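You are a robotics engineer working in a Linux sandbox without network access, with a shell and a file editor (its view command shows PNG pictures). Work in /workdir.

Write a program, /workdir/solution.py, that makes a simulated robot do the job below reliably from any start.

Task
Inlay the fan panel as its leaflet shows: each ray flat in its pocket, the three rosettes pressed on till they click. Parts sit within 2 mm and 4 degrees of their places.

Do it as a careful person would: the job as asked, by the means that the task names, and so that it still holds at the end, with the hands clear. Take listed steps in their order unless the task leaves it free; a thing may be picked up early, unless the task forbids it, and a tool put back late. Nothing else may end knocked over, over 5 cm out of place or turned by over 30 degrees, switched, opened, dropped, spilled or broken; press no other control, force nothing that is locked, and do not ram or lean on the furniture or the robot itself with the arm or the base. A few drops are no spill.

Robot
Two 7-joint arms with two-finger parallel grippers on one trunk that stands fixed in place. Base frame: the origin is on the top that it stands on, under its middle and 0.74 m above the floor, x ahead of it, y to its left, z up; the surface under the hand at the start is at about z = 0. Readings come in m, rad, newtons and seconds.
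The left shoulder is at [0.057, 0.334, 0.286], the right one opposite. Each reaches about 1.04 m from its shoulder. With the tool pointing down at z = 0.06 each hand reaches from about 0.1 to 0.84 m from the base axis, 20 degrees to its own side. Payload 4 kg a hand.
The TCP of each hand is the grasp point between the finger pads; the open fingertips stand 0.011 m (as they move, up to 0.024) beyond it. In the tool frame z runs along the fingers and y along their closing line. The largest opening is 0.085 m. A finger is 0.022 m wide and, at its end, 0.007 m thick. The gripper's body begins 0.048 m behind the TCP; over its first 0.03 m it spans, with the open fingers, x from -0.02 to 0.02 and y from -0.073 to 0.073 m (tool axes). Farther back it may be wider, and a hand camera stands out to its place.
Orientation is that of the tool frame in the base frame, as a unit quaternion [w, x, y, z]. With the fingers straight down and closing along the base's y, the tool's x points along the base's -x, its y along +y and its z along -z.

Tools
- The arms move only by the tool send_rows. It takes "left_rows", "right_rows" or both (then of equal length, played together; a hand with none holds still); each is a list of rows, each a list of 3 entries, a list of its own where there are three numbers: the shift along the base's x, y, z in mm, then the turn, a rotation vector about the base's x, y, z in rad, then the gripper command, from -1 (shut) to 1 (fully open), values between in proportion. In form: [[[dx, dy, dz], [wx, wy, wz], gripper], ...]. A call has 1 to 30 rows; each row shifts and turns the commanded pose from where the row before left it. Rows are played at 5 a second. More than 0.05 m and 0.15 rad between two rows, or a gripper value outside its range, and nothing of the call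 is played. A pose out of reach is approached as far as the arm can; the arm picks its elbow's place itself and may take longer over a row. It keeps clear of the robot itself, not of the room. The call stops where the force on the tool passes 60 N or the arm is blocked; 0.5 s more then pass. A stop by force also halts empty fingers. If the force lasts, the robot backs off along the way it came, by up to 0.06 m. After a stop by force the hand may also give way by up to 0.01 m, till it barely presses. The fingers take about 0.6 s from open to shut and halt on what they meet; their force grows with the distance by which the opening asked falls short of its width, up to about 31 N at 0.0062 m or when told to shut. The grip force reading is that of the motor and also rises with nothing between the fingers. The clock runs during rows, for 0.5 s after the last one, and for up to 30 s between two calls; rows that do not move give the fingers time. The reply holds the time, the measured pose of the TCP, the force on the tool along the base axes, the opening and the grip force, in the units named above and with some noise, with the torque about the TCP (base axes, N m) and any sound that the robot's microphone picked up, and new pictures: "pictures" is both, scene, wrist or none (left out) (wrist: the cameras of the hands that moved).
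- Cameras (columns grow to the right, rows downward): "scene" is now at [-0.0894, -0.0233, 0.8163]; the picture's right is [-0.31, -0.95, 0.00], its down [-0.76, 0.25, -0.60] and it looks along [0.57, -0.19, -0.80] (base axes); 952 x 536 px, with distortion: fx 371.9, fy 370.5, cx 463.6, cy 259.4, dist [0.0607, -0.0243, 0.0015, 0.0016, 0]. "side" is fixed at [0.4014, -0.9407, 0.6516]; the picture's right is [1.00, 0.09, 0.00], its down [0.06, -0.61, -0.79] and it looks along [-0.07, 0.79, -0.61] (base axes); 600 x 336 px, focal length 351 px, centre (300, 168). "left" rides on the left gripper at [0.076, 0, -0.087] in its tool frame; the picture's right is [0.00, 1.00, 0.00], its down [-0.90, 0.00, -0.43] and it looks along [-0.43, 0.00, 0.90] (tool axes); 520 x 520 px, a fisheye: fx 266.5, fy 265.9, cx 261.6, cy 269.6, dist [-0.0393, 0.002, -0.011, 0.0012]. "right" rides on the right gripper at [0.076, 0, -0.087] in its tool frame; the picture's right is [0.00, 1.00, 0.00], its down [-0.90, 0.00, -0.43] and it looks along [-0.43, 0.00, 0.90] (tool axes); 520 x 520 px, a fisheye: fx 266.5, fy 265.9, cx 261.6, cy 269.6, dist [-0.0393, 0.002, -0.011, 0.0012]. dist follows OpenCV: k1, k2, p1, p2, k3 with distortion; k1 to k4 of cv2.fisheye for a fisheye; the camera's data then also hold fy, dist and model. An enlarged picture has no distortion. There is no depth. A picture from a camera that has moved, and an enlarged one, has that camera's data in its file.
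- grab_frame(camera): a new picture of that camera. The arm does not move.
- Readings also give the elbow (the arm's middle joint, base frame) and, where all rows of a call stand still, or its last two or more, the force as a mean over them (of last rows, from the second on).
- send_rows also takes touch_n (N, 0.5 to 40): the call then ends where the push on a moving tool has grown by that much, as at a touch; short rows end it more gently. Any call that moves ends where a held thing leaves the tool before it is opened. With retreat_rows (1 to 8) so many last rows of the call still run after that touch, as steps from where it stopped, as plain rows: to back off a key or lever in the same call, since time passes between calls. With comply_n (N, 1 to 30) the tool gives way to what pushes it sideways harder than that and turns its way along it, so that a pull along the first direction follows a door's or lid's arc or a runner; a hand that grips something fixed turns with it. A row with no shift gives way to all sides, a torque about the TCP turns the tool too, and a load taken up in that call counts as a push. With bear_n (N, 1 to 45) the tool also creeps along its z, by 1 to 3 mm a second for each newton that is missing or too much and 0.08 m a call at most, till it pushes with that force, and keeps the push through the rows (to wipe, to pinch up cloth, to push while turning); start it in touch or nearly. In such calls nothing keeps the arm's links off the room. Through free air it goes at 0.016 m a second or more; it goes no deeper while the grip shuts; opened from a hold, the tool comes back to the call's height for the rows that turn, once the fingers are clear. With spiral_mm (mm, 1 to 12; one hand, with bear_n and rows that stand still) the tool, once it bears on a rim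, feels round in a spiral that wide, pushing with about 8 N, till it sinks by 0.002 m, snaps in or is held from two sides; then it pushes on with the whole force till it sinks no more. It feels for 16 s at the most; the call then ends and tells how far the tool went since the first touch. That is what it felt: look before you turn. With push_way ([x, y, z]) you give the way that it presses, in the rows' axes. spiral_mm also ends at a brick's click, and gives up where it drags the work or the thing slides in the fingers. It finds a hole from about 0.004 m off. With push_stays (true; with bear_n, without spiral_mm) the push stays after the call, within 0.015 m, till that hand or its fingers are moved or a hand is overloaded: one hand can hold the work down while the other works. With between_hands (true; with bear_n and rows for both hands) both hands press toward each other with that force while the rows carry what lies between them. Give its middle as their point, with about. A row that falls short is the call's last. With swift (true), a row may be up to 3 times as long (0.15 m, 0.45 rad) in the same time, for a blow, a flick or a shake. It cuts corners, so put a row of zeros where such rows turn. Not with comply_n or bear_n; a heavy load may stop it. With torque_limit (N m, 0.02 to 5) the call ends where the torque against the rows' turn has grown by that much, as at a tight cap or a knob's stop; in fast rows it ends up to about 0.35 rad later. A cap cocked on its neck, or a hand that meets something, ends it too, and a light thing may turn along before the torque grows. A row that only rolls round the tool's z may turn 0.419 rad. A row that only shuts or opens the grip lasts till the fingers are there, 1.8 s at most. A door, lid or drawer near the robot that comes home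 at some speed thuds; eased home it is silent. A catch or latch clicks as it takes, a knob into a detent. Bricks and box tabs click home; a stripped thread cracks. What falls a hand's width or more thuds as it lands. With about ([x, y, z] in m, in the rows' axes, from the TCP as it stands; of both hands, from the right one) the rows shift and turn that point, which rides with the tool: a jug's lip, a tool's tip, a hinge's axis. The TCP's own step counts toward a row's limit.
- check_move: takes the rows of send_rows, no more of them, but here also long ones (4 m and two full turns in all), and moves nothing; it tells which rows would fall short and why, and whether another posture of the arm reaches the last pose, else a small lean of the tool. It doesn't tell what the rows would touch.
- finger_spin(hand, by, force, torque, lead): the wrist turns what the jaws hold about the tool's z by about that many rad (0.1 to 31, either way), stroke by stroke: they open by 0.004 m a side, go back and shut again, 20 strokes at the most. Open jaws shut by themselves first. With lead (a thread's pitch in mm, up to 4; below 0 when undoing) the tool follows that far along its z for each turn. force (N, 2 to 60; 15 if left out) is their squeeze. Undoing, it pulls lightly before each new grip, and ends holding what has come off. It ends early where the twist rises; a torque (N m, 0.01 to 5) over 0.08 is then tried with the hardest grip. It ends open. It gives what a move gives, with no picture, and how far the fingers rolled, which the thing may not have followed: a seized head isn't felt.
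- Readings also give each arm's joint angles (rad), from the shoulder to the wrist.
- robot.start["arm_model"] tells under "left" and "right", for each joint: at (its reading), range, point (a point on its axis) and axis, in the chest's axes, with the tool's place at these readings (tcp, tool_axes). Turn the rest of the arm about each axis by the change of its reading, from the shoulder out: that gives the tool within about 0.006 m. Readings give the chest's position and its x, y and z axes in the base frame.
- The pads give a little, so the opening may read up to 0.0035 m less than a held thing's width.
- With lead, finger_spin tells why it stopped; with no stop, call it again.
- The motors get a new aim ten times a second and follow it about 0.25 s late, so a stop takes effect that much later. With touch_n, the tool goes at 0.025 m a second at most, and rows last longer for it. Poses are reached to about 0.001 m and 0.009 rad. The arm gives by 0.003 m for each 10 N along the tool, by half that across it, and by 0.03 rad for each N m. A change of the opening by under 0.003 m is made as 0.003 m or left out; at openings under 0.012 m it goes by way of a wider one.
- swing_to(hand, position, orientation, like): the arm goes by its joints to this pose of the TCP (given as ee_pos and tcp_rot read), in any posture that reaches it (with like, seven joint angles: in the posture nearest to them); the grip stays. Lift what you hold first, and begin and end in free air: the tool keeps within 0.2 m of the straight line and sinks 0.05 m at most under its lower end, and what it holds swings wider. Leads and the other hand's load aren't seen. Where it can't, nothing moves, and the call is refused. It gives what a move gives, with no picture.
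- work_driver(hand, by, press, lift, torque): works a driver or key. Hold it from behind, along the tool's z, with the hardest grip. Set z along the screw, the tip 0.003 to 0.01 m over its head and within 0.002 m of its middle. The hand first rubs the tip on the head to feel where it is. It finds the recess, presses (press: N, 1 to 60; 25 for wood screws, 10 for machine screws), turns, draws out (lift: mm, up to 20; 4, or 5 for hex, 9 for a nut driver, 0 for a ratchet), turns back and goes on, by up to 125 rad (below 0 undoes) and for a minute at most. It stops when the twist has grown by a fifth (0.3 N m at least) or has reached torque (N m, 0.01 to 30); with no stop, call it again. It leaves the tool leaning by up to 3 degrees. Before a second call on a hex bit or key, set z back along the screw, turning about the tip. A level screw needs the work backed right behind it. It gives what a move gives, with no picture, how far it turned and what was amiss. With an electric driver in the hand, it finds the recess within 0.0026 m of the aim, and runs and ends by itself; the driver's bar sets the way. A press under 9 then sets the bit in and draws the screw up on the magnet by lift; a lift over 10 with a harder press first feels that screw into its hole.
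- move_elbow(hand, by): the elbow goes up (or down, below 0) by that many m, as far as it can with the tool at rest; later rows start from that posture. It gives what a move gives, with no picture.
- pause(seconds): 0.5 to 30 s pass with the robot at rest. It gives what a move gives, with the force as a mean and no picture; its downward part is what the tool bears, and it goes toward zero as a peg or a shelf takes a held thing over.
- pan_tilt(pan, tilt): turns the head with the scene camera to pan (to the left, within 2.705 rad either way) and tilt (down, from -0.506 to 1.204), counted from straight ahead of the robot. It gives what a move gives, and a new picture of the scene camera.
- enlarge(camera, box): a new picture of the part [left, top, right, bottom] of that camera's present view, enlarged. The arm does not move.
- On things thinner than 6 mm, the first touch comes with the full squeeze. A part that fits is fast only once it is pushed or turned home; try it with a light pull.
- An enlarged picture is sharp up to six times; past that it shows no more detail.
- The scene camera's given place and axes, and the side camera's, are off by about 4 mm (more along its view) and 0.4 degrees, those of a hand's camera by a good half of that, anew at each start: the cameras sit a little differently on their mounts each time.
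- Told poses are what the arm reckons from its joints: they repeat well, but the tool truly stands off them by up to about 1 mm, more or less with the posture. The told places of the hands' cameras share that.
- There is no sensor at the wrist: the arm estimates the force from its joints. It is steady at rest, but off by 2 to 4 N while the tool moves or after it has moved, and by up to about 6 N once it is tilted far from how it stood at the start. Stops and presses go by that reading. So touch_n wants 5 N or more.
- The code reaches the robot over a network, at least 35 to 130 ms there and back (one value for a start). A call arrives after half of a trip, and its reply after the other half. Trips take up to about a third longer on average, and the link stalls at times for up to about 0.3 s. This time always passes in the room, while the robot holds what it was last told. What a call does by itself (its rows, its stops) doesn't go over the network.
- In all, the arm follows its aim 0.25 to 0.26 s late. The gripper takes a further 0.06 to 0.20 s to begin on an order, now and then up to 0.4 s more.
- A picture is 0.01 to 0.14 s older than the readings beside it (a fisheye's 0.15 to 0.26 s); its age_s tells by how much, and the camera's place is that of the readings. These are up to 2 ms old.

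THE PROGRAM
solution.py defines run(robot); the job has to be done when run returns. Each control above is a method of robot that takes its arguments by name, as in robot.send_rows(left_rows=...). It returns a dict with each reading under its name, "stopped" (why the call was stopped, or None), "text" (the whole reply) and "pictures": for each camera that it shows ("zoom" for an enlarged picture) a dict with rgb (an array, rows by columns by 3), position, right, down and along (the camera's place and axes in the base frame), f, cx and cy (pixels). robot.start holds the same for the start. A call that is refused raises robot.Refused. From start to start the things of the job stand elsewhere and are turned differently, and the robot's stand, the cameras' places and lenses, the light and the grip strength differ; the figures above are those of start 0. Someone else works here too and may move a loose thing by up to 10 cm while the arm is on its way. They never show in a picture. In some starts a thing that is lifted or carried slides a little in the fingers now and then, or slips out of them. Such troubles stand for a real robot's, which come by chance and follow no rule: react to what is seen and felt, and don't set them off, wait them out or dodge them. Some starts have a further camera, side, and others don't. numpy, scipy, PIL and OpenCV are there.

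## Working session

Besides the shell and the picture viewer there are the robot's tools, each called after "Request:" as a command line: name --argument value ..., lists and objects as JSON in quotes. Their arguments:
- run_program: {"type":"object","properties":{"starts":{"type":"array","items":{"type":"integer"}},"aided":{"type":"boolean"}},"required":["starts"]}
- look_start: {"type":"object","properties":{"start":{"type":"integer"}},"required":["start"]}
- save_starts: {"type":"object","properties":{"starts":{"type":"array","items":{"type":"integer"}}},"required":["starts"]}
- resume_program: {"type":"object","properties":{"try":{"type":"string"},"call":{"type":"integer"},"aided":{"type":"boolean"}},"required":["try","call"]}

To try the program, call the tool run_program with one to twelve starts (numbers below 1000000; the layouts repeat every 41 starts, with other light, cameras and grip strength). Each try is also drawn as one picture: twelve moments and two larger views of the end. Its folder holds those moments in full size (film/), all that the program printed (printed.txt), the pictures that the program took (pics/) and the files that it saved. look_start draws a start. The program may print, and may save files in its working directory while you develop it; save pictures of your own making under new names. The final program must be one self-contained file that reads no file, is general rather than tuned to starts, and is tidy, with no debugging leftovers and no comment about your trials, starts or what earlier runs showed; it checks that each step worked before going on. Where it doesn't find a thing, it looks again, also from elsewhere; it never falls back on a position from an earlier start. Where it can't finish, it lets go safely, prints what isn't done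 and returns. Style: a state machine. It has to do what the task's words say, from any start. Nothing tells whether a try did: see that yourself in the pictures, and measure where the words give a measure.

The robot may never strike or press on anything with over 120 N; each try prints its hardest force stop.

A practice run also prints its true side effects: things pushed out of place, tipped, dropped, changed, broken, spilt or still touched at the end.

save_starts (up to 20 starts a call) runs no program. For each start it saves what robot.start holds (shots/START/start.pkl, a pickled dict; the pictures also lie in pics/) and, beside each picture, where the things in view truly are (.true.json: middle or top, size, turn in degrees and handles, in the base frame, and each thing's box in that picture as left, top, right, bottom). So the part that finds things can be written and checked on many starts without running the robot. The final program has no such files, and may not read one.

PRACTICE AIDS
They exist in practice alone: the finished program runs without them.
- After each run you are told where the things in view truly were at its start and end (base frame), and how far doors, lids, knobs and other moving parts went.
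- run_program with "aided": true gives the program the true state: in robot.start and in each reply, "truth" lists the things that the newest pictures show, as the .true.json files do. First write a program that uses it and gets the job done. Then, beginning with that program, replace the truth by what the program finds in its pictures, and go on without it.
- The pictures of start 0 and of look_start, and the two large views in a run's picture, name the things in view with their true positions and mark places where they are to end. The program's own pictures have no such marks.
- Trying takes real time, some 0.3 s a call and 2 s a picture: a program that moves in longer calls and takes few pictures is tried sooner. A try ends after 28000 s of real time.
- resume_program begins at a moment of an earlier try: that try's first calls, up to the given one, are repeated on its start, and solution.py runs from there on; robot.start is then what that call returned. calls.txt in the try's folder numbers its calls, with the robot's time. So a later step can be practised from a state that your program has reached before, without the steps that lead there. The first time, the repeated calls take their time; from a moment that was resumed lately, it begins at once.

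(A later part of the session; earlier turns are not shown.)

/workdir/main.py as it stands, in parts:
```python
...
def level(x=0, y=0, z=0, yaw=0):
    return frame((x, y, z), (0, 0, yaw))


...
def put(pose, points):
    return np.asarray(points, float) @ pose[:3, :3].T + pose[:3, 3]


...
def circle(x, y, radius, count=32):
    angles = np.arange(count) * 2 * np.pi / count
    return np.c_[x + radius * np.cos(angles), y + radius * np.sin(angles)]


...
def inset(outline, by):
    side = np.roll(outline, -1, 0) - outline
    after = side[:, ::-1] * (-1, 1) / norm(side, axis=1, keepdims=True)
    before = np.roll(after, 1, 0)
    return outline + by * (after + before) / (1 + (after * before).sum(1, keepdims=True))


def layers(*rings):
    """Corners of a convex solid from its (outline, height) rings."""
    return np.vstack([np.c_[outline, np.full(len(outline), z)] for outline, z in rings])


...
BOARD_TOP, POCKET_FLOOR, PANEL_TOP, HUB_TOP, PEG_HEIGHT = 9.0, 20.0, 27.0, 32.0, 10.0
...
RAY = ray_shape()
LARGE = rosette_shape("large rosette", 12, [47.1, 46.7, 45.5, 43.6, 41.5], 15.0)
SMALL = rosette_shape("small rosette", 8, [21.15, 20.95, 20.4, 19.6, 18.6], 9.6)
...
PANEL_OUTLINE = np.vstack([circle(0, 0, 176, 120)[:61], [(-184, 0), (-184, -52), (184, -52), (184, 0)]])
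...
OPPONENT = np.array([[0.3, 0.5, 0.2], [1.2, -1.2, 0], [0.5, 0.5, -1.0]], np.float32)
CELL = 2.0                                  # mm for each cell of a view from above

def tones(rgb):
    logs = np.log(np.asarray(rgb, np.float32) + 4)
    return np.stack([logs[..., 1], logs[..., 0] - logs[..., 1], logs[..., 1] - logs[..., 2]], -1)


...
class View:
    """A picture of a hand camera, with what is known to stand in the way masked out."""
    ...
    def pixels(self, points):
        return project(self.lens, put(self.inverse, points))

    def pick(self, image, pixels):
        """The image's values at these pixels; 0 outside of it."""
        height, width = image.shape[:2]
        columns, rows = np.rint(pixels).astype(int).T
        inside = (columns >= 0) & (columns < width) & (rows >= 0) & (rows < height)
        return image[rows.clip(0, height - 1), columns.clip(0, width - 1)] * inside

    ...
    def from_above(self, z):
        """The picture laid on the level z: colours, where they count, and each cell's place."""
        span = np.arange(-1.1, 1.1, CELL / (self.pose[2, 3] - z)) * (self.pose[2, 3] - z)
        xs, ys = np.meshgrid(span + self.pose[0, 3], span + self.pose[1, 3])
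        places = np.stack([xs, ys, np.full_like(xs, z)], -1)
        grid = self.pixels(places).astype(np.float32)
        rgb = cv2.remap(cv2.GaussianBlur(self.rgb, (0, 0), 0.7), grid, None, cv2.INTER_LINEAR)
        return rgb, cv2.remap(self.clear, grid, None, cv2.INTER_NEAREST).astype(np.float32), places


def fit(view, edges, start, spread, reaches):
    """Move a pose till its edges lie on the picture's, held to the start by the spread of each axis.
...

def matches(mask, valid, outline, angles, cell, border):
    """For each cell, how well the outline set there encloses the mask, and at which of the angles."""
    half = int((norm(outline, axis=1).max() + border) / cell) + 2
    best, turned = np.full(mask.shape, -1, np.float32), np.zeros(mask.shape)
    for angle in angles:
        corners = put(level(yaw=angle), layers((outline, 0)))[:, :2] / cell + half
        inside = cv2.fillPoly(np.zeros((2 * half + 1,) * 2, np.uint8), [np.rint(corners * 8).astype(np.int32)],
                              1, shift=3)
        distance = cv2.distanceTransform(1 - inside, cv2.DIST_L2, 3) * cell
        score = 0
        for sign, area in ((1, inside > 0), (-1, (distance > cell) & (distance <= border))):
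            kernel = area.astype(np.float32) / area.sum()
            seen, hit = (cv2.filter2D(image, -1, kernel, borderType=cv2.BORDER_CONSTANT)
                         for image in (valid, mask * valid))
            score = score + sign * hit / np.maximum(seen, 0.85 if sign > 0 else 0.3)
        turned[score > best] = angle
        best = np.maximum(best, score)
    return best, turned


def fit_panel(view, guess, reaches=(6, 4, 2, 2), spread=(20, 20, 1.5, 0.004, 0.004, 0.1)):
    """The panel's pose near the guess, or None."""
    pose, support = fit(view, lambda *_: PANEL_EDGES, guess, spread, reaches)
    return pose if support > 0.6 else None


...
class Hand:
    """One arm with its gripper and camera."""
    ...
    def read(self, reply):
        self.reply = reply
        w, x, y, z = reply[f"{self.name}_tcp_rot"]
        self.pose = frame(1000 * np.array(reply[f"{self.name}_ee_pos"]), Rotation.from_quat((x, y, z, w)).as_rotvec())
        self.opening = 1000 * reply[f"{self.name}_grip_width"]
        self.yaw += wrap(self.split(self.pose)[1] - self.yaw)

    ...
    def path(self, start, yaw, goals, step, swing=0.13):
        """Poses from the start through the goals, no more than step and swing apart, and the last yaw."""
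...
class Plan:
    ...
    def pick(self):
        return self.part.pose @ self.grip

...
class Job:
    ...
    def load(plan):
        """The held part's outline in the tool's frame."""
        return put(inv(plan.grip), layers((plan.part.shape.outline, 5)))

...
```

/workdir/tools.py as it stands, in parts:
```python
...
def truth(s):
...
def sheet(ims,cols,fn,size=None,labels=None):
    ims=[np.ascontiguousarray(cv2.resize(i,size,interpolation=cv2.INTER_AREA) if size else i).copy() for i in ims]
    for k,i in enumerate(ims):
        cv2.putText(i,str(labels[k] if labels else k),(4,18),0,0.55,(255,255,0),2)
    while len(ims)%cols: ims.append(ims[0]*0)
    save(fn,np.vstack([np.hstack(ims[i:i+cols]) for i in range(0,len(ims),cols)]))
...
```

```bash
cd /workdir; cat dev/t_start.py; cat tools.py; cat dev/lib0.py
```

```text
import sys; sys.path.insert(0,'/workdir')
from tools import *
import main as M, time
from main import *
class R:
    def __init__(s,st): s.start=st
tot=dict(miss=0,false=0,n=0)
for s in [int(a) for a in sys.argv[1:]] or list(range(45))+[82,83,123]:
    st=load(s); T=truth(s); pan=[x for x in T if x['name']=='fan panel'][0]
    tp=level(pan['centre'][0]*1000,pan['centre'][1]*1000,0,np.radians(pan['yaw']))@level(0,-61)
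    out=f'{s} '
    for name in('right','left'):
        h=Hand(R(st),name); v=View(st['pictures'][name],h); t=time.time(); p=find_panel(v)
        out+=f'| {name[0]} '+('none' if p is None else '%.1f %.1f'%(gap(p,tp)[0],np.degrees(gap(p,tp)[1])))
        spots=v.pixels(put(tp,layers((inset(PANEL_OUTLINE[:61],7)[2:-2],PANEL_TOP)))); ok=v.pick(v.clear,spots)>0
        if ok.sum()<8: continue
        c,r=np.rint(spots[ok]).astype(int).T; oak=np.median(tones(v.rgb[r,c]),0)
        parts=find_parts(v,{(q.shape,q.wood):0 for q in leaflet_places()},oak,tp)
        used=set()
        for x in T:
            if not(x['name'].endswith('ray') or x['name'].endswith('rosette')): continue
            sh=RAY if 'ray' in x['name'] else LARGE if 'large' in x['name'] else SMALL
            wood=x['name'].split()[0] if sh is RAY else 'cherry' if sh is LARGE else 'walnut'
            P=level(*(np.array(x['centre'])*1000-[0,0,11.5]),np.radians(x['yaw']))
            m=[q for q in parts if q.shape is sh and q.wood==wood and norm((q.pose-P)[:2,3])<10 and abs(wrap(yaw_of(q.pose)-yaw_of(P),2*np.pi/sh.petals))<(.2 if sh is RAY else 1)]
            used|=set(map(id,m))
            vis=v.pick(v.clear,v.pixels(put(P,layers((sh.outline,10))))).all() and norm((P-v.pose)[:2,3])<.8*v.pose[2,3]
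            if vis:
                tot['n']+=1
                if not m: tot['miss']+=1; out+=f" MISS {x['name']} {x['centre']} {x['tilt']}"
        for q in parts:
            if id(q) not in used: tot['false']+=1; out+=f' FALSE {q.wood} {q.shape.name} {q.pose[:3,3].round()} {q.support:.2f}'
    if 'MISS' in out or 'FALSE' in out or 'r none' in out: print(out)
print(tot,time.time()-t)
import pickle, json, numpy as np, cv2, glob
def load(s): return pickle.load(open(f'shots/{s}/start.pkl','rb'))
def truth(s):
    out={}
    th=[]
    for c in ['scene','left','right','side']:
        try: t=json.load(open(f'shots/{s}/pics/000_{c}.true.json'))['things']
        except: continue
        for x in t:
            k=(x['name'],tuple(x['centre']))
            if k not in out: out[k]=x
    return list(out.values())
def save(fn,rgb): cv2.imwrite(fn,np.ascontiguousarray(rgb[...,::-1]))
def sheet(ims,cols,fn,size=None,labels=None):
    ims=[np.ascontiguousarray(cv2.resize(i,size,interpolation=cv2.INTER_AREA) if size else i).copy() for i in ims]
    for k,i in enumerate(ims):
        cv2.putText(i,str(labels[k] if labels else k),(4,18),0,0.55,(255,255,0),2)
    while len(ims)%cols: ims.append(ims[0]*0)
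    save(fn,np.vstack([np.hstack(ims[i:i+cols]) for i in range(0,len(ims),cols)]))
def rect(pic,c,yaw,z,xr,yr,s,grid=10):
    a=np.radians(yaw); u,v=np.meshgrid(np.arange(xr[0],xr[1],1/s),np.arange(yr[1],yr[0],-1/s))
    P=np.stack([c[0]+u*np.cos(a)-v*np.sin(a),c[1]+u*np.sin(a)+v*np.cos(a),0*u+z],-1)
    q=(P-pic['position']*1000)@np.array([pic['right'],pic['down'],pic['along']]).T
    im=cv2.remap(pic['rgb'],(q[...,0]/q[...,2]*pic['f']+pic['cx']).astype('f'),(q[...,1]/q[...,2]*pic['f']+pic['cy']).astype('f'),cv2.INTER_CUBIC)
    if grid:
        for x in range(int(np.ceil(xr[0]/grid))*grid,int(xr[1]),grid):
            for y in range(int(np.ceil(yr[0]/grid))*grid,int(yr[1]),grid):
                cv2.circle(im,(int((x-xr[0])*s),int((yr[1]-y)*s)),2 if x%50==0 and y%50==0 else 1,(0,255,255) if x and y else (255,0,0),-1)
    return im
import numpy as np, cv2, pickle
from scipy.spatial.transform import Rotation as Rot
R0=np.diag([-1.,1.,-1.])
def rz(a): return Rot.from_rotvec([0,0,a]).as_matrix()
def rv(v): return Rot.from_rotvec(v).as_matrix()
def logr(R): return Rot.from_matrix(R).as_rotvec()
def quat(q): return Rot.from_quat([q[1],q[2],q[3],q[0]]).as_matrix()
LOG=[]
class Hand:
    def __init__(s,robot,name):
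        s.robot,s.name=robot,name; s.grip=1.; s.take(robot.start); s.psi=0.
        s.lens=robot.start['pictures'].get(name)
        s.cp,s.cR=s.p.copy(),s.R.copy()
        if s.lens is None: s.lens=robot.grab_frame(camera=name)['pictures'][name]
        c=s.lens; Rc=np.array([c['right'],c['down'],c['along']]).T
        s.mR=s.R.T@Rc; s.mp=s.R.T@(c['position']-s.p)
    def take(s,r):
        s.r=r; s.p=np.array(r[s.name+'_ee_pos']); s.R=quat(r[s.name+'_tcp_rot']); s.width=r[s.name+'_grip_width']; s.F=np.array(r[s.name+'_wrist_force'])
    def send(s,rows,**k):
        for i in range(0,len(rows),30):
            r=s.robot.send_rows(**{s.name+'_rows':rows[i:i+30]},**k); s.take(r)
            if r['stopped']: print('STOP',r['stopped']); break
        return r
    def go(s,p,psi=None,tilt=(0,0,0),step=0.04,settle=2,grip=None,**k):
        if psi is None: psi=s.psi
        if grip is not None: s.grip=grip
        p=np.array(p,float); n=int(max(np.linalg.norm(p-s.cp)/step,abs(psi-s.psi)/0.13+np.linalg.norm(np.array(tilt)-logr(s.cR@(rz(s.psi)@R0).T))/0.13))+1
        t0=logr(s.cR@(rz(s.psi)@R0).T); rows=[]; Rp=s.cR
        for i in range(1,n+1):
            a=i/n; Rn=rv(t0*(1-a)+np.array(tilt)*a)@rz(s.psi*(1-a)+psi*a)@R0
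            rows.append([[float(x) for x in (p-s.cp)/n*1000],[float(x) for x in logr(Rn@Rp.T)],float(s.grip)]); Rp=Rn
        rows+=[[[0,0,0],[0,0,0],float(s.grip)]]*settle
        s.cp,s.cR,s.psi=p,Rp,psi
        r=s.send(rows,**k)
        print(s.name,'go',np.round(p,4),round(psi,3),'err mm',np.round((s.p-p)*1000,1),'rot',np.round(logr(s.R@s.cR.T),4),'q7',r[s.name+'_joint angles'][6],'F',s.F,'w',s.width)
        return r
    def look(s,pts,tag=''):
        c=s.lens; Rc=s.R@s.mR; pc=s.p+s.R@s.mp
        q=(np.array(pts)-pc)@Rc
        xy=q[:,:2]/q[:,2:]; lo,hi=xy.min(0),xy.max(0); m=(lo+hi)/2; h=(hi-lo).max()/2
        K=np.array([[c['f'],0,c['cx']],[0,c['fy'],c['cy']],[0,0,1]])
        uv=cv2.fisheye.distortPoints(xy[None].copy(),K,np.array(c['dist']))[0]
        box=[int(max(0,uv[:,0].min())),int(max(0,uv[:,1].min())),int(min(519,uv[:,0].max()+1)),int(min(519,uv[:,1].max()+1))]
        r=s.robot.enlarge(camera=s.name,box=box)
        z=r['pictures']['zoom']; LOG.append(dict(tag=tag,hand=s.name,pic=z,p=s.p,R=s.R,box=box,width=s.width,want=(lo,hi)))
        return z
def ring(c,r,z=None):
    a=np.linspace(0,6.283,16); return np.array([c[0]+r*np.cos(a),c[1]+r*np.sin(a),0*a+(c[2] if z is None else z)]).T
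def dump(): pickle.dump(LOG,open('log.pkl','wb'))
```

```bash
cd /workdir; time timeout 200 python3 -m cProfile -s cumtime dev/t_start.py 0 2>&1 | head -50
```

```text
0 | r 3.6 0.3 FALSE lime ray [535. 109.   9.] 0.58 FALSE walnut small rosette [476. 232.  10.] 0.59 FALSE walnut small rosette [353. 231.   9.] 0.57| l none
{'miss': 0, 'false': 3, 'n': 9} 10.864576816558838
         1057718 function calls (1041511 primitive calls) in 23.508 seconds

   Ordered by: cumulative time

   ncalls  tottime  percall  cumtime  percall filename:lineno(function)
    515/1    0.009    0.000   23.509   23.509 {built-in method builtins.exec}
        1    0.003    0.003   23.509   23.509 t_start.py:1(<module>)
       12    0.658    0.055   20.984    1.749 main.py:385(matches)
     3336    0.010    0.000   20.104    0.006 main.py:397(<genexpr>)
     2224   20.093    0.009   20.093    0.009 {filter2D}
        2    0.081    0.040   19.593    9.796 main.py:456(find_parts)
        2    0.001    0.000    2.897    1.448 main.py:411(find_panel)
       71    0.006    0.000    2.489    0.035 __init__.py:1(<module>)
    629/2    0.006    0.000    0.980    0.490 <frozen importlib._bootstrap>:1349(_find_and_load)
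    627/2    0.004    0.000    0.979    0.490 <frozen importlib._bootstrap>:1304(_find_and_load_unlocked)
    600/2    0.004    0.000    0.979    0.490 <frozen importlib._bootstrap>:911(_load_unlocked)
    490/2    0.002    0.000    0.979    0.490 <frozen importlib._bootstrap_external>:1017(exec_module)
   1474/6    0.006    0.000    0.979    0.163 <frozen importlib._bootstrap>:480(_call_with_frames_removed)
       55    0.048    0.001    0.898    0.016 main.py:355(fit)
        2    0.000    0.000    0.746    0.373 main.py:1(<module>)
   499/99    0.001    0.000    0.528    0.005 {built-in method builtins.__import__}
  499/228    0.002    0.000    0.512    0.002 <frozen importlib._bootstrap>:1398(_handle_fromlist)
        1    0.000    0.000    0.500    0.500 _optimize.py:1(<module>)
    88/57    0.000    0.000    0.376    0.007 <frozen importlib._bootstrap_external>:1323(exec_module)
      259    0.030    0.000    0.375    0.001 main.py:113(edges)
    88/57    0.024    0.000    0.374    0.007 {built-in method _imp.exec_dynamic}
    15204    0.342    0.000    0.342    0.000 {method 'reduce' of 'numpy.ufunc' objects}
     5976    0.006    0.000    0.338    0.000 main.py:301(pixels)
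     5976    0.139    0.000    0.289    0.000 main.py:261(project)
     9758    0.075    0.000    0.262    0.000 _linalg.py:2623(norm)
        1    0.000    0.000    0.255    0.255 _util.py:1(<module>)
        1    0.000    0.000    0.253    0.253 _array_api.py:1(<module>)
      269    0.081    0.000    0.241    0.001 main.py:329(seek)
8148/7429    0.004    0.000    0.241    0.000 {built-in method builtins.hasattr}
      490    0.008    0.000    0.237    0.000 <frozen importlib._bootstrap_external>:1090(get_code)
       22    0.122    0.006    0.218    0.010 main.py:248(likeness)
        1    0.000    0.000    0.212    0.212 tools.py:1(<module>)
        9    0.000    0.000    0.201    0.022 __init__.py:707(__getattr__)
  600/591    0.002    0.000    0.180    0.000 <frozen importlib._bootstrap>:806(module_from_spec)
        2    0.000    0.000    0.169    0.084 main.py:405(fit_panel)
    88/85    0.001    0.000    0.161    0.002 <frozen importlib._bootstrap_external>:1315(create_module)
    88/85    0.152    0.002    0.158    0.002 {built-in method _imp.create_dynamic}
     1209    0.014    0.000    0.136    0.000 main.py:322(across)
      112    0.000    0.000    0.125    0.001 _docscrape.py:579(__init__)
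      970    0.004    0.000    0.115    0.000 <frozen importlib._bootstrap_external>:1211(get_data)
        4    0.002    0.000    0.112    0.028 main.py:345(from_above)
      112    0.001    0.000    0.109    0.001 _docscrape.py:140(__init__)
     3785    0.006    0.000    0.101    0.000 {method 'sum' of 'numpy.ndarray' objects}
real	0m23.712s
user	0m23.526s
sys	0m0.284s
```

```bash
cd /workdir; python3 - <<'E'
s=open('main.py').read()
a=s.index('def matches('); b=s.index('def fit_panel(')
s=s[:a]+'''def matches(mask, valid, outline, angles, cell, border):
    """For each cell, how well the outline set there encloses the mask, and at which of the angles."""
    half = int((norm(outline, axis=1).max() + border) / cell) + 2
    evidence = ((mask - 0.3) * valid).astype(np.float32)
    best, turned = np.full(mask.shape, -1, np.float32), np.zeros(mask.shape)
    for angle in angles:
        corners = put(level(yaw=angle), layers((outline, 0)))[:, :2] / cell + half
        inside = cv2.fillPoly(np.zeros((2 * half + 1,) * 2, np.uint8), [np.rint(corners * 8).astype(np.int32)],
                              1, shift=3)
        distance = cv2.distanceTransform(1 - inside, cv2.DIST_L2, 3) * cell
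        around = (distance > 0) & (distance <= border)
        score = cv2.filter2D(evidence, -1, inside / inside.sum() - around / around.sum(),
                             borderType=cv2.BORDER_CONSTANT)
        turned[score > best] = angle
        best = np.maximum(best, score)
    return best, turned


'''+s[b:]
s=s.replace("CELL = 2.0  ","CELL = 3.0  ")
s=s.replace("span = np.arange(-1.1, 1.1,","span = np.arange(-1.05, 1.05,")
open('main.py','w').write(s)
t=open('dev/t_start.py').read()
t=t.replace("used=set()","used=set(); ")
t=t.replace("if vis:\n","if vis:\n                sup+= [(q.support,sh.name) for q in m]\n")
t=t.replace("tot=dict","sup=[]\ntot=dict")
t=t.replace("print(out)","print(out,flush=True)")
t+="\nfor n in ('ray','large rosette','small rosette'): print(n,np.percentile([a for a,b in sup if b==n] or [0],[0,2,5,10,25,50]).round(2))\n"
open('dev/t_start.py','w').write(t)
E
time timeout 560 python3 dev/t_start.py
```

```text
0 | r 3.6 0.3 FALSE lime ray [544. 117.   9.] 0.58 FALSE walnut small rosette [ 491. -388.   10.] 0.57 FALSE walnut small rosette [476. 232.   9.] 0.62 FALSE walnut small rosette [354. 232.   9.] 0.63| l 3.2 39.4
1 | r 4.5 0.3 FALSE walnut ray [ 472. -538.    8.] 0.62 FALSE lime ray [496.   6.   9.] 0.68 FALSE walnut small rosette [425. 126.   9.] 0.64| l 6.3 0.5 MISS cherry ray [0.185, 0.14, 0.021] 0 FALSE lime ray [ 682. -238.   11.] 0.72
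2 | r 5.5 0.6 FALSE lime ray [545.  11.   9.] 0.63 FALSE walnut small rosette [496. 226.  11.] 0.60| l 5.4 0.8 MISS lime ray [0.415, 0.14, 0.021] 0 MISS lime ray [0.295, 0.14, 0.021] 0 FALSE lime ray [545.  10.  10.] 0.61 FALSE cherry ray [405. 400.  10.] 0.55 FALSE cherry ray [219. 384.  10.] 0.58 FALSE cherry ray [280. 507.   9.] 0.65 FALSE walnut small rosette [357.  96.  10.] 0.56 FALSE walnut small rosette [496. 223.  10.] 0.65
3 | r 2.2 0.6 FALSE lime ray [ 466. -309.   10.] 0.55| l none
4 | r 6.3 0.3 FALSE walnut small rosette [424. 323.  10.] 0.57| l none FALSE walnut ray [306. 276.   9.] 0.61 FALSE walnut small rosette [305. 296.  11.] 0.59 FALSE walnut small rosette [425. 296.  11.] 0.58
5 | r 2.7 0.4 FALSE cherry ray [587. 153.  11.] 0.56| l none
6 | r 3.0 0.6 FALSE walnut ray [501. 253.  12.] 0.65 FALSE lime ray [550. 107.   8.] 0.61 FALSE walnut small rosette [526. 292.  12.] 0.69 FALSE walnut small rosette [353. 226.   9.] 0.60| l 2.8 0.4 FALSE walnut small rosette [526. 301.  10.] 0.58
7 | r 4.0 0.6 FALSE walnut ray [234. 139.  10.] 0.90 FALSE walnut ray [ 473. -520.    9.] 0.55 FALSE lime ray [548.  19.   8.] 0.60 FALSE cherry ray [563.  16.   8.] 0.57 FALSE walnut small rosette [ 462. -526.   11.] 0.59 FALSE walnut small rosette [353.  98.   8.] 0.61 FALSE walnut small rosette [527. 162.  10.] 0.56| l 2.8 0.3
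8 | r 3.4 0.7 FALSE walnut ray [460. 283.  10.] 0.55 FALSE lime ray [495. 122.   9.] 0.61 FALSE walnut small rosette [306. 276.   9.] 0.58| l none FALSE cherry ray [291. 668.   9.] 0.68 FALSE walnut small rosette [311. 248.  11.] 0.62
9 | r 4.4 0.5 FALSE lime ray [575. 150.  10.] 0.61 FALSE walnut small rosette [474. 225.   9.] 0.60| l none FALSE cherry ray [405. 499.  10.] 0.56
10 | r 3.2 0.4 FALSE lime ray [542. 113.   8.] 0.59| l none FALSE cherry ray [401. 498.   9.] 0.56 FALSE cherry ray [278. 609.  10.] 0.55
11 | r 4.6 0.5 FALSE lime ray [ 572. -356.    7.] 0.82 FALSE walnut small rosette [490. 318.  11.] 0.57| l none FALSE cherry ray [266. 586.   9.] 0.72
12 | r 3.1 0.4 FALSE lime ray [ 468. -349.   10.] 0.59 FALSE walnut small rosette [479. 228.  10.] 0.56 FALSE walnut small rosette [359. 228.   9.] 0.56 FALSE walnut small rosette [236. 285.  11.] 0.59| l 3.1 0.3 FALSE lime ray [544. 110.   9.] 0.61 FALSE cherry ray [256. 581.  10.] 0.66
13 | r 3.5 0.7 FALSE lime ray [546.  69.   9.] 0.67 FALSE lime ray [ 374. -529.   10.] 0.68 FALSE walnut small rosette [354. 183.   9.] 0.60| l 3.5 0.5
14 | r 3.6 0.2 FALSE walnut small rosette [ 416. -342.    8.] 0.55| l 4.0 0.2 FALSE cherry ray [284. 437.  10.] 0.57
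15 | r 4.5 0.5 FALSE cherry ray [230. 274.  11.] 0.57 FALSE walnut small rosette [ 524. -350.   11.] 0.56| l none
16 | r 6.2 0.4 FALSE lime ray [544.  11.  11.] 0.55 FALSE walnut small rosette [472.  99.   9.] 0.55 FALSE walnut small rosette [352. 101.   9.] 0.59| l 3.6 20.2 FALSE cherry ray [597. -30.  10.] 0.69
17 | r 4.1 0.5 FALSE walnut ray [357. 226.  11.] 0.64 FALSE walnut ray [516. 229.  11.] 0.76 FALSE lime ray [547. 114.   9.] 0.69 FALSE lime ray [535.  89.  11.] 0.56| l 2.6 0.5 FALSE walnut ray [ 596. -134.   10.] 0.64 FALSE cherry ray [406. 504.  10.] 0.57 FALSE cherry ray [223. 510.   9.] 0.62 FALSE walnut small rosette [367. 595.  10.] 0.55
18 | r 8.3 0.5 FALSE lime ray [415. 300.   9.] 0.92 FALSE lime ray [291. 300.  10.] 1.00 FALSE lime ray [ 494. -282.    9.] 0.56| l none FALSE cherry ray [599. 193.   9.] 0.69
19 | r 2.4 0.1 FALSE walnut small rosette [355. 150.   8.] 0.58| l none FALSE cherry ray [404. 447.   8.] 0.60 FALSE cherry ray [275. 395.   9.] 0.62
20 | r 5.0 0.2 FALSE walnut ray [ 547. -268.    9.] 0.85 FALSE walnut ray [ 535. -293.    8.] 0.55 FALSE lime ray [508. 183.  10.] 0.58| l none
21 | r 4.8 0.2 FALSE lime ray [556.  78.   9.] 0.62 FALSE lime ray [407. 162.  10.] 0.58 FALSE lime ray [578. 125.  11.] 0.55| l none FALSE cherry ray [273. 396.  10.] 0.66 FALSE cherry ray [611.  13.   9.] 0.59
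22 | r 1.9 0.2 FALSE cherry ray [599. 146.   9.] 0.59 FALSE cherry ray [562. 116.   8.] 0.55 FALSE walnut small rosette [489. 251.  11.] 0.63 FALSE walnut small rosette [356. 235.   9.] 0.56| l 7.1 0.3 FALSE cherry ray [401. 497.   9.] 0.57 FALSE cherry ray [251. 640.  10.] 0.56
23 | r 2.2 0.4| l 1.1 0.3 FALSE cherry ray [381. 573.   9.] 0.63
24 | r 3.7 0.8 FALSE lime ray [546.  61.   9.] 0.59 FALSE walnut small rosette [ 385. -342.   10.] 0.55 FALSE walnut small rosette [488. 224.  11.] 0.66| l none FALSE cherry ray [375. 499.   9.] 0.67
25 | r 4.7 0.7 FALSE lime ray [552.  78.   9.] 0.57 FALSE lime ray [ 482. -437.    9.] 0.56 FALSE cherry ray [599. 105.   9.] 0.62| l 6.9 0.7
26 | r 4.3 0.9 FALSE walnut small rosette [475. 307.  11.] 0.56 FALSE walnut small rosette [356. 276.   9.] 0.56| l none FALSE cherry ray [283. 689.  10.] 0.62
27 | r 5.7 0.5 FALSE lime ray [553. 205.   9.] 0.59| l none FALSE lime ray [549. 195.   9.] 0.55 FALSE cherry ray [272. 765.  11.] 0.66
28 | r 4.7 0.6 FALSE walnut ray [516. 232.   9.] 0.89 FALSE walnut small rosette [ 429. -333.   10.] 0.56 FALSE walnut small rosette [513. 275.  11.] 0.65| l 4.2 0.5 MISS cherry ray [0.235, 0.24, 0.021] 0 FALSE walnut ray [233. 240.   8.] 0.89 FALSE walnut ray [200. 530.   9.] 0.58 FALSE cherry ray [260. 448.   9.] 0.58 FALSE cherry ray [228. 547.  10.] 0.58 FALSE walnut small rosette [512. 281.  10.] 0.57
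29 | r 3.0 0.3 FALSE lime ray [ 540. -351.    9.] 0.70 FALSE cherry ray [ 264. -469.    8.] 0.55 FALSE walnut small rosette [529. 264.  11.] 0.69| l 2.6 0.6 FALSE cherry ray [274. 601.   9.] 0.63 FALSE cherry ray [600.  31.  10.] 0.79 FALSE walnut small rosette [535. 266.  11.] 0.58
30 | r 2.3 0.6 FALSE cherry ray [ 298. -500.    8.] 0.67 FALSE cherry ray [584.  38.   9.] 0.59| l 4.3 0.8
31 | r 5.3 0.1 FALSE walnut ray [480. 188.   9.] 0.56 FALSE walnut ray [454. 197.   9.] 0.62 FALSE lime ray [548.  87.   9.] 0.60 FALSE cherry ray [595. 116.   9.] 0.56 FALSE walnut small rosette [474. 196.  11.] 0.62| l 5.4 0.4 FALSE cherry ray [240. 218.   9.] 0.57
32 | r 5.0 40.2 FALSE walnut small rosette [ 391. -442.    8.] 0.56| l 2.3 0.4 FALSE walnut ray [512. 241.  12.] 0.59 FALSE lime ray [552.  39.   9.] 0.62
33 | r 3.5 0.3 FALSE lime ray [534.  61.   9.] 0.66 FALSE lime ray [563. -40.   9.] 0.63| l 3.9 0.3 FALSE cherry ray [268. 396.   9.] 0.56 FALSE walnut small rosette [473. 147.  10.] 0.57
34 | r 4.1 0.7 FALSE walnut small rosette [426. 197.  11.] 0.56 FALSE walnut small rosette [ 326. -476.   11.] 0.69 FALSE walnut small rosette [428. 228.   9.] 0.64 FALSE walnut small rosette [306. 227.   9.] 0.56| l 3.5 0.5 MISS cherry ray [0.185, 0.24, 0.021] 0 MISS lime ray [0.245, 0.24, 0.021] 0 FALSE cherry ray [182. 486.   9.] 0.57 FALSE walnut small rosette [427. 200.  10.] 0.56
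35 | r 2.4 0.7 FALSE lime ray [549. 163.   9.] 0.57 FALSE lime ray [ 537. -416.    9.] 0.60 FALSE cherry ray [576. 175.   9.] 0.56| l 2.9 0.3
36 | r 6.2 0.4| l none FALSE walnut small rosette [350. 193.  11.] 0.56
37 | r 5.1 0.5 FALSE lime ray [546. 121.  10.] 0.64 FALSE lime ray [ 513. -431.    9.] 0.57 FALSE lime ray [569.   4.   8.] 0.62 FALSE walnut small rosette [354. 235.   9.] 0.62| l 5.5 0.4 FALSE walnut ray [245. 598.   9.] 0.62 FALSE cherry ray [402. 502.   9.] 0.57
38 | r 2.8 0.2 FALSE lime ray [499. 288.  10.] 0.69 FALSE lime ray [ 462. -321.    6.] 0.67 FALSE walnut small rosette [305. 300.   8.] 0.59 FALSE walnut small rosette [427. 333.  10.] 0.57| l none MISS lime ray [0.245, 0.34, 0.021] 0 FALSE lime ray [489. 250.  10.] 0.56
39 | r 4.4 0.5 FALSE walnut ray [488. 355.  10.] 0.56 FALSE walnut small rosette [486. 360.  11.] 0.60 FALSE walnut small rosette [353. 281.   9.] 0.56| l 1.8 0.6 FALSE walnut ray [491. 383.   9.] 0.65 FALSE cherry ray [280. 654.   9.] 0.56 FALSE walnut small rosette [490. 360.  10.] 0.56
40 | r 4.3 0.6 FALSE walnut ray [354. 125.  10.] 0.55| l 3.9 0.4 FALSE lime ray [541.   9.  10.] 0.56 FALSE cherry ray [404. 402.  10.] 0.57 FALSE cherry ray [256. 559.  10.] 0.64
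41 | r 2.6 0.4 FALSE lime ray [536. 107.   9.] 0.65 FALSE lime ray [ 393. -514.    9.] 0.60 FALSE cherry ray [562. 119.   8.] 0.61 FALSE walnut small rosette [355. 196.   9.] 0.56| l 0.4 0.2 FALSE cherry ray [278. 609.   9.] 0.60 FALSE cherry ray [260. 447.   9.] 0.55 FALSE cherry ray [234. 489.   9.] 0.64 FALSE cherry ray [560. 112.   9.] 0.57 FALSE walnut small rosette [474. 199.  10.] 0.57
42 | r 5.5 0.4 FALSE walnut ray [ 472. -513.    8.] 0.83 FALSE lime ray [483.  -1.   9.] 0.59 FALSE cherry ray [541.  40.   8.] 0.57 FALSE walnut small rosette [421. 134.  10.] 0.57| l 3.2 0.3 FALSE lime ray [ 669. -230.   10.] 0.77 FALSE cherry ray [220. 347.   9.] 0.63
43 | r 3.4 0.5 FALSE walnut small rosette [356.  94.   9.] 0.57| l 2.3 0.5 FALSE walnut small rosette [497. 224.  11.] 0.61
44 | r 5.7 0.5 MISS lime ray [0.245, 0.29, 0.021] 0 FALSE lime ray [238. 298.   9.] 0.94 FALSE cherry ray [555. 231.   9.] 0.58| l none
82 | r 0.9 0.4 FALSE cherry ray [565. 119.   8.] 0.57 FALSE cherry ray [599. 147.   9.] 0.63 FALSE walnut small rosette [ 489. -385.   11.] 0.63| l 4.5 0.4
83 | r 5.4 0.5 FALSE lime ray [549.  38.  10.] 0.66 FALSE walnut small rosette [426.  87.   9.] 0.58| l 5.1 0.4 MISS cherry ray [0.185, 0.14, 0.021] 0 FALSE walnut ray [182. 138.   8.] 0.85
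123 | r 4.9 0.3 FALSE lime ray [533. 110.   9.] 0.62 FALSE lime ray [ 736. -222.    9.] 0.56 FALSE walnut small rosette [353. 197.   9.] 0.56| l none MISS lime ray [0.415, 0.24, 0.021] 0 MISS lime ray [0.295, 0.24, 0.021] 0 MISS small rosette [0.255, 0.36, 0.02] 0 FALSE cherry ray [279. 603.   9.] 0.67
{'miss': 12, 'false': 197, 'n': 466} 0.9093837738037109
ray [0.63 0.77 0.79 0.83 0.89 0.94]
large rosette [0.97 0.97 0.97 0.97 0.97 0.97]
small rosette [0.82 0.83 0.88 0.9  0.93 0.96]
real	2m37.985s
user	2m38.316s
sys	0m0.937s
```

```bash
cd /workdir; cat > dev/t_col.py <<'E'
import sys; sys.path.insert(0,'/workdir')
from tools import *
from main import *
class R:
    def __init__(s,st): s.start=st
ims=[]
for s,name in [(28,'left'),(7,'right'),(83,'left'),(18,'right'),(123,'left'),(44,'right')]:
    st=load(s); T=truth(s); pan=[x for x in T if x['name']=='fan panel'][0]
    tp=level(pan['centre'][0]*1000,pan['centre'][1]*1000,0,np.radians(pan['yaw']))@level(0,-61)
    h=Hand(R(st),name); v=View(st['pictures'][name],h)
    spots=v.pixels(put(tp,layers((inset(PANEL_OUTLINE[:61],7)[2:-2],PANEL_TOP)))); ok=v.pick(v.clear,spots)>0
    c,r=np.rint(spots[ok]).astype(int).T; oak=np.median(tones(v.rgb[r,c]),0)
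    im=v.rgb.copy(); im[v.clear==0]=im[v.clear==0]//2+np.array([0,0,60],np.uint8)
    for a,b in zip(c,r): cv2.circle(im,(int(a),int(b)),1,(0,255,0),-1)
    print(s,name,ok.sum(),oak.round(2))
    for x in T:
        if x['name'].endswith('ray'):
            P=level(*(np.array(x['centre'])*1000-[0,0,11.5]),np.radians(x['yaw']))
            sp=np.vstack([layers((RAY.outline * share, 10)) for share in (0.2, 0.35, 0.5, 0.65, 0.8)])
            px=v.pixels(put(P,sp)); k=v.pick(v.clear,px)>0
            if k.sum()>20:
                cc,rr=np.rint(px[k]).astype(int).T
                print('   ',x['name'],x['centre'],(tones(np.median(v.rgb[rr,cc],0))-oak).round(2),np.median(v.rgb[rr,cc],0))
    ims.append(im)
sheet(ims,3,'v.png')
E
python3 dev/t_col.py
```

```text
28 left 56 [5.02 0.19 0.45]
    walnut ray [0.355, 0.24, 0.021] [-0.54  0.03 -0.3 ] [105.5  84.   71.5]
    cherry ray [0.235, 0.24, 0.021] [-0.26  0.21 -0.12] [169.5 112.5  79.5]
    lime ray [0.415, 0.24, 0.021] [ 0.23 -0.12 -0.23] [200. 186. 148.]
    walnut ray [0.412, -0.363, 0.021] [-0.8   0.06 -0.3 ] [83.5 64.  54.5]
    lime ray [0.538, -0.382, 0.017] [-0.09 -0.11 -0.23] [144.5 134.  106. ]
    lime ray [0.295, 0.24, 0.021] [ 0.25 -0.12 -0.25] [204.5 190.5 154. ]
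    walnut ray [0.521, 0.241, 0.017] [-0.82  0.05 -0.26] [80.  62.5 50.5]
7 right 57 [4.82 0.16 0.42]
    walnut ray [0.355, 0.14, 0.021] [-0.54  0.04 -0.28] [84.  68.  58.5]
    lime ray [0.218, -0.413, 0.021] [ 0.26 -0.11 -0.23] [167.  157.5 130. ]
    cherry ray [0.235, 0.14, 0.021] [-0.12  0.15 -0.14] [146.  105.5  78.5]
    lime ray [0.415, 0.14, 0.021] [ 0.18 -0.12 -0.24] [152.  145.  120.5]
    walnut ray [0.42, -0.521, 0.021] [-0.77  0.11 -0.26] [71.5 53.5 45. ]
    lime ray [0.571, -0.482, 0.012] [ 0.11 -0.13 -0.21] [140. 135. 109.]
    cherry ray [0.315, -0.433, 0.021] [-0.37  0.29  0.02] [131.   82.   51.5]
    lime ray [0.295, 0.14, 0.021] [ 0.26 -0.12 -0.24] [163.  156.5 129.5]
    walnut ray [0.518, 0.171, 0.021] [-0.94 -0.03 -0.29] [51.5 44.5 38.5]
83 left 51 [5.07 0.19 0.41]
    walnut ray [0.305, 0.14, 0.021] [-0.51 -0.01 -0.32] [110.5  91.5  83. ]
    cherry ray [0.185, 0.14, 0.021] [-0.26  0.2  -0.13] [175.  118.   88.5]
    lime ray [0.365, 0.14, 0.021] [ 0.25 -0.11 -0.23] [216.  200.5 166.5]
    lime ray [0.245, 0.14, 0.021] [ 0.2  -0.12 -0.24] [205. 191. 160.]
    walnut ray [0.425, 0.14, 0.021] [-0.53  0.02 -0.31] [112.  90.  81.]
18 right 57 [5.06 0.17 0.44]
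    walnut ray [0.355, 0.29, 0.021] [-0.55  0.05 -0.28] [109.   86.5  73.5]
    lime ray [0.245, -0.283, 0.021] [ 0.19 -0.12 -0.26] [197.  186.5 155.5]
    cherry ray [0.235, 0.29, 0.021] [-0.31  0.19 -0.09] [161.  111.   77.5]
    lime ray [0.415, 0.29, 0.021] [ 0.17 -0.11 -0.25] [194.5 182.  150. ]
    walnut ray [0.382, -0.413, 0.021] [-0.7   0.05 -0.27] [94. 74. 62.]
    lime ray [0.497, -0.313, 0.021] [ 0.19 -0.12 -0.23] [196.5 185.  149. ]
    cherry ray [0.315, -0.283, 0.021] [-0.37  0.3   0.02] [169.5 104.   64.5]
    lime ray [0.295, 0.29, 0.021] [ 0.2  -0.11 -0.25] [199.5 187.  154. ]
    walnut ray [0.475, 0.29, 0.021] [-0.56  0.06 -0.29] [109.5  86.   73.5]
123 left 41 [5.   0.25 0.55]
    walnut ray [0.355, 0.24, 0.021] [-0.49  0.05 -0.31] [119.   87.   67.5]
    cherry ray [0.216, 0.217, 0.021] [-0.19  0.24 -0.03] [196.  118.   68.5]
    lime ray [0.415, 0.24, 0.021] [ 0.26 -0.13 -0.27] [212.5 188.  141. ]
    lime ray [0.295, 0.24, 0.021] [ 0.36 -0.16 -0.28] [228.5 208.5 157.5]
    walnut ray [0.475, 0.24, 0.021] [-0.79 -0.01 -0.35] [81.5 63.  51. ]
44 right 57 [4.85 0.23 0.43]
    walnut ray [0.305, 0.29, 0.021] [-0.63 -0.   -0.29] [81.5 64.  55. ]
    lime ray [0.195, -0.283, 0.021] [ 0.19 -0.13 -0.22] [167.5 151.5 122.5]
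    cherry ray [0.185, 0.29, 0.021] [-0.43  0.21 -0.11] [125.  79.  56.]
    lime ray [0.381, 0.311, 0.021] [ 0.17 -0.11 -0.23] [166.5 147.  119.5]
    walnut ray [0.351, -0.423, 0.021] [-0.88  0.07 -0.22] [67.5 49.  39. ]
    lime ray [0.495, -0.311, 0.017] [ 0.03 -0.11 -0.19] [143.5 127.5  99. ]
    cherry ray [0.265, -0.283, 0.021] [-0.41  0.29  0.03] [138.5  81.   49.5]
    lime ray [0.245, 0.29, 0.021] [ 0.14 -0.14 -0.25] [157.  143.5 119. ]
    walnut ray [0.476, 0.35, 0.018] [-0.72  0.   -0.25] [74. 58. 48.]
```

View /workdir/v.png

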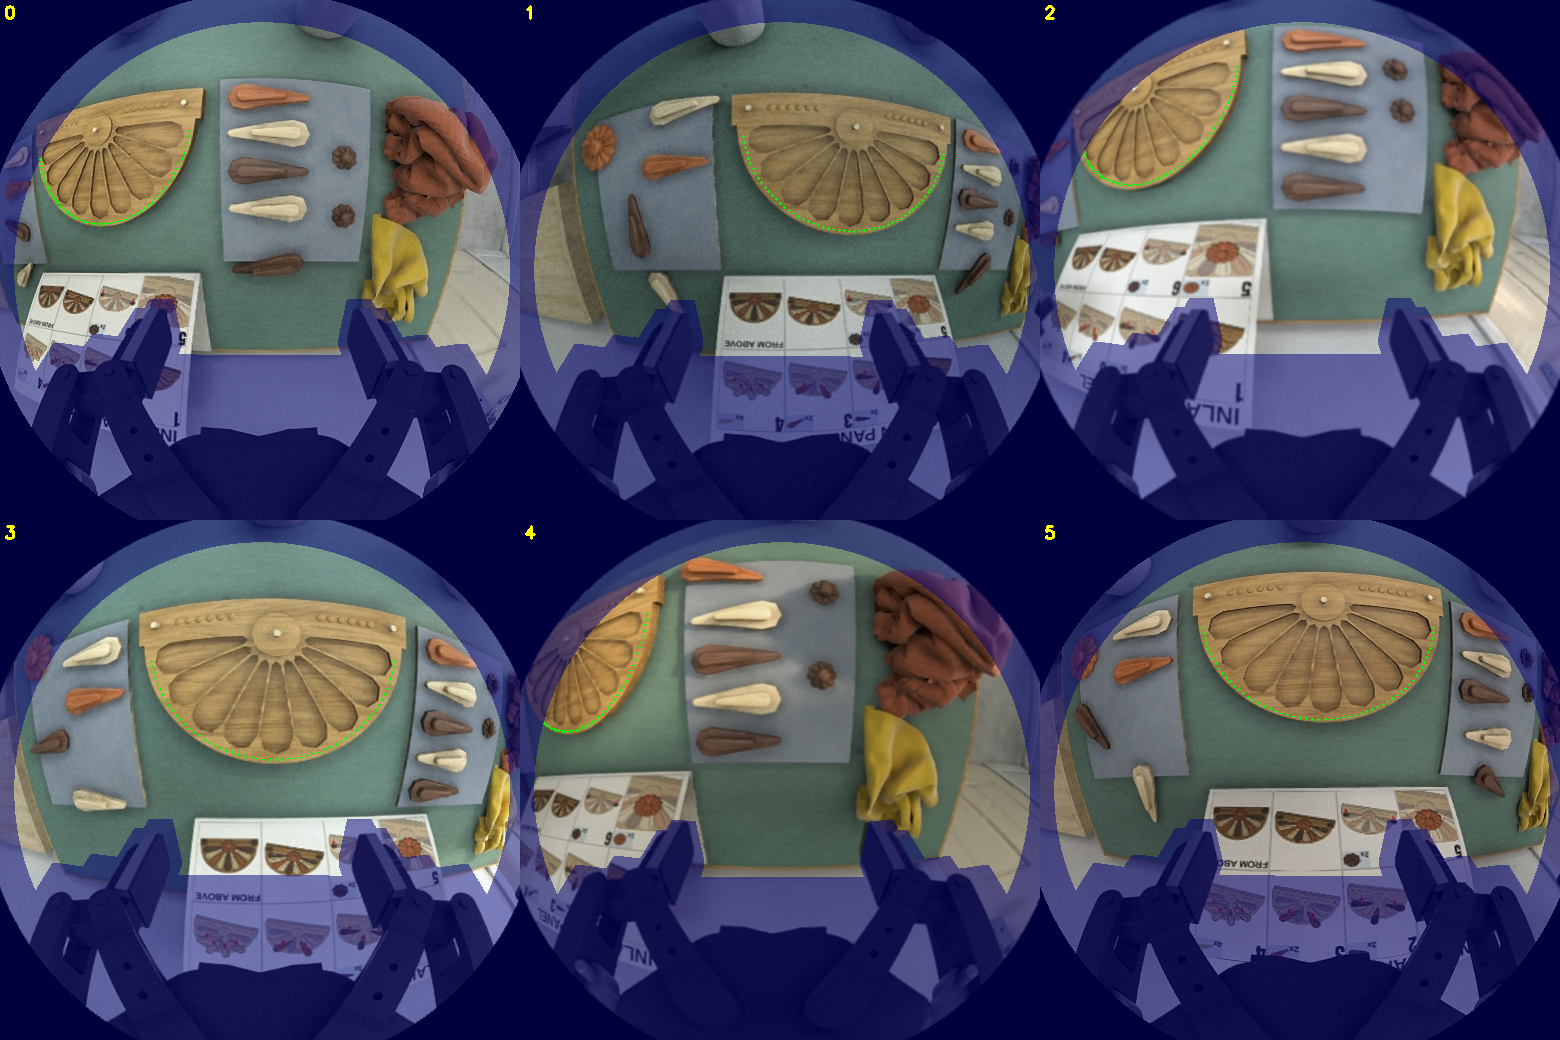

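```bash
cd /workdir; cat > dev/t_col.py <<'E'
import sys; sys.path.insert(0,'/workdir')
from tools import *
from main import *
class R:
    def __init__(s,st): s.start=st
D={}
for s in list(range(45))+[82,83,123]:
  for name in('left','right'):
    st=load(s); T=truth(s); pan=[x for x in T if x['name']=='fan panel'][0]
    tp=level(pan['centre'][0]*1000,pan['centre'][1]*1000,0,np.radians(pan['yaw']))@level(0,-61)
    h=Hand(R(st),name); v=View(st['pictures'][name],h)
    p=fit_panel(v,tp,(8,6,4,2,2),(20,20,5,.01,.01,.1))
    if p is None: continue
    spots=v.pixels(put(p,layers((inset(PANEL_OUTLINE[:61],7)[2:-2],PANEL_TOP)))); ok=v.pick(v.clear,spots)>0
    if ok.sum()<40: continue
    c,r=np.rint(spots[ok]).astype(int).T; oak=np.median(tones(v.rgb[r,c]),0)
    for x in T:
        if not(x['name'].endswith('ray') or x['name'].endswith('rosette')): continue
        sh=RAY if 'ray' in x['name'] else LARGE if 'large' in x['name'] else SMALL
        P=level(*(np.array(x['centre'])*1000-[0,0,11.5]),np.radians(x['yaw']))
        P,sup=fit(v,sh.edges,P,(10, 10, 4, 0.15, 0.1, 0.2), (6, 4, 3, 2, 2))
        sp=np.vstack([layers((sh.outline * share, 10)) for share in (0.2, 0.35, 0.5, 0.65, 0.8)])
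        px=v.pixels(put(P,sp)); k=v.pick(v.clear,px)>0
        if k.mean()>.8 and sup>.8:
            cc,rr=np.rint(px[k]).astype(int).T
            D.setdefault(x['name'],[]).append(tones(np.median(v.rgb[rr,cc],0))-oak)
for k,d in D.items():
    d=np.array(d); print(k,len(d),d.mean(0).round(2),d.std(0).round(3),d.min(0).round(2),d.max(0).round(2))
E
python3 dev/t_col.py
```

```text
walnut ray 189 [-0.62  0.04 -0.28] [0.153 0.028 0.039] [-1.06 -0.04 -0.37] [-0.25  0.11 -0.19]
cherry ray 80 [-0.34  0.26 -0.02] [0.121 0.044 0.08 ] [-0.54  0.17 -0.16] [-0.05  0.33  0.09]
lime ray 186 [ 0.24 -0.12 -0.22] [0.1   0.015 0.029] [-0.07 -0.25 -0.28] [ 0.54 -0.08 -0.13]
small rosette 91 [-0.82  0.03 -0.3 ] [0.12  0.022 0.03 ] [-1.07 -0.02 -0.36] [-0.61  0.1  -0.23]
large rosette 16 [-0.52  0.27  0.03] [0.048 0.014 0.018] [-0.64  0.25  0.01] [-0.45  0.3   0.07]
```

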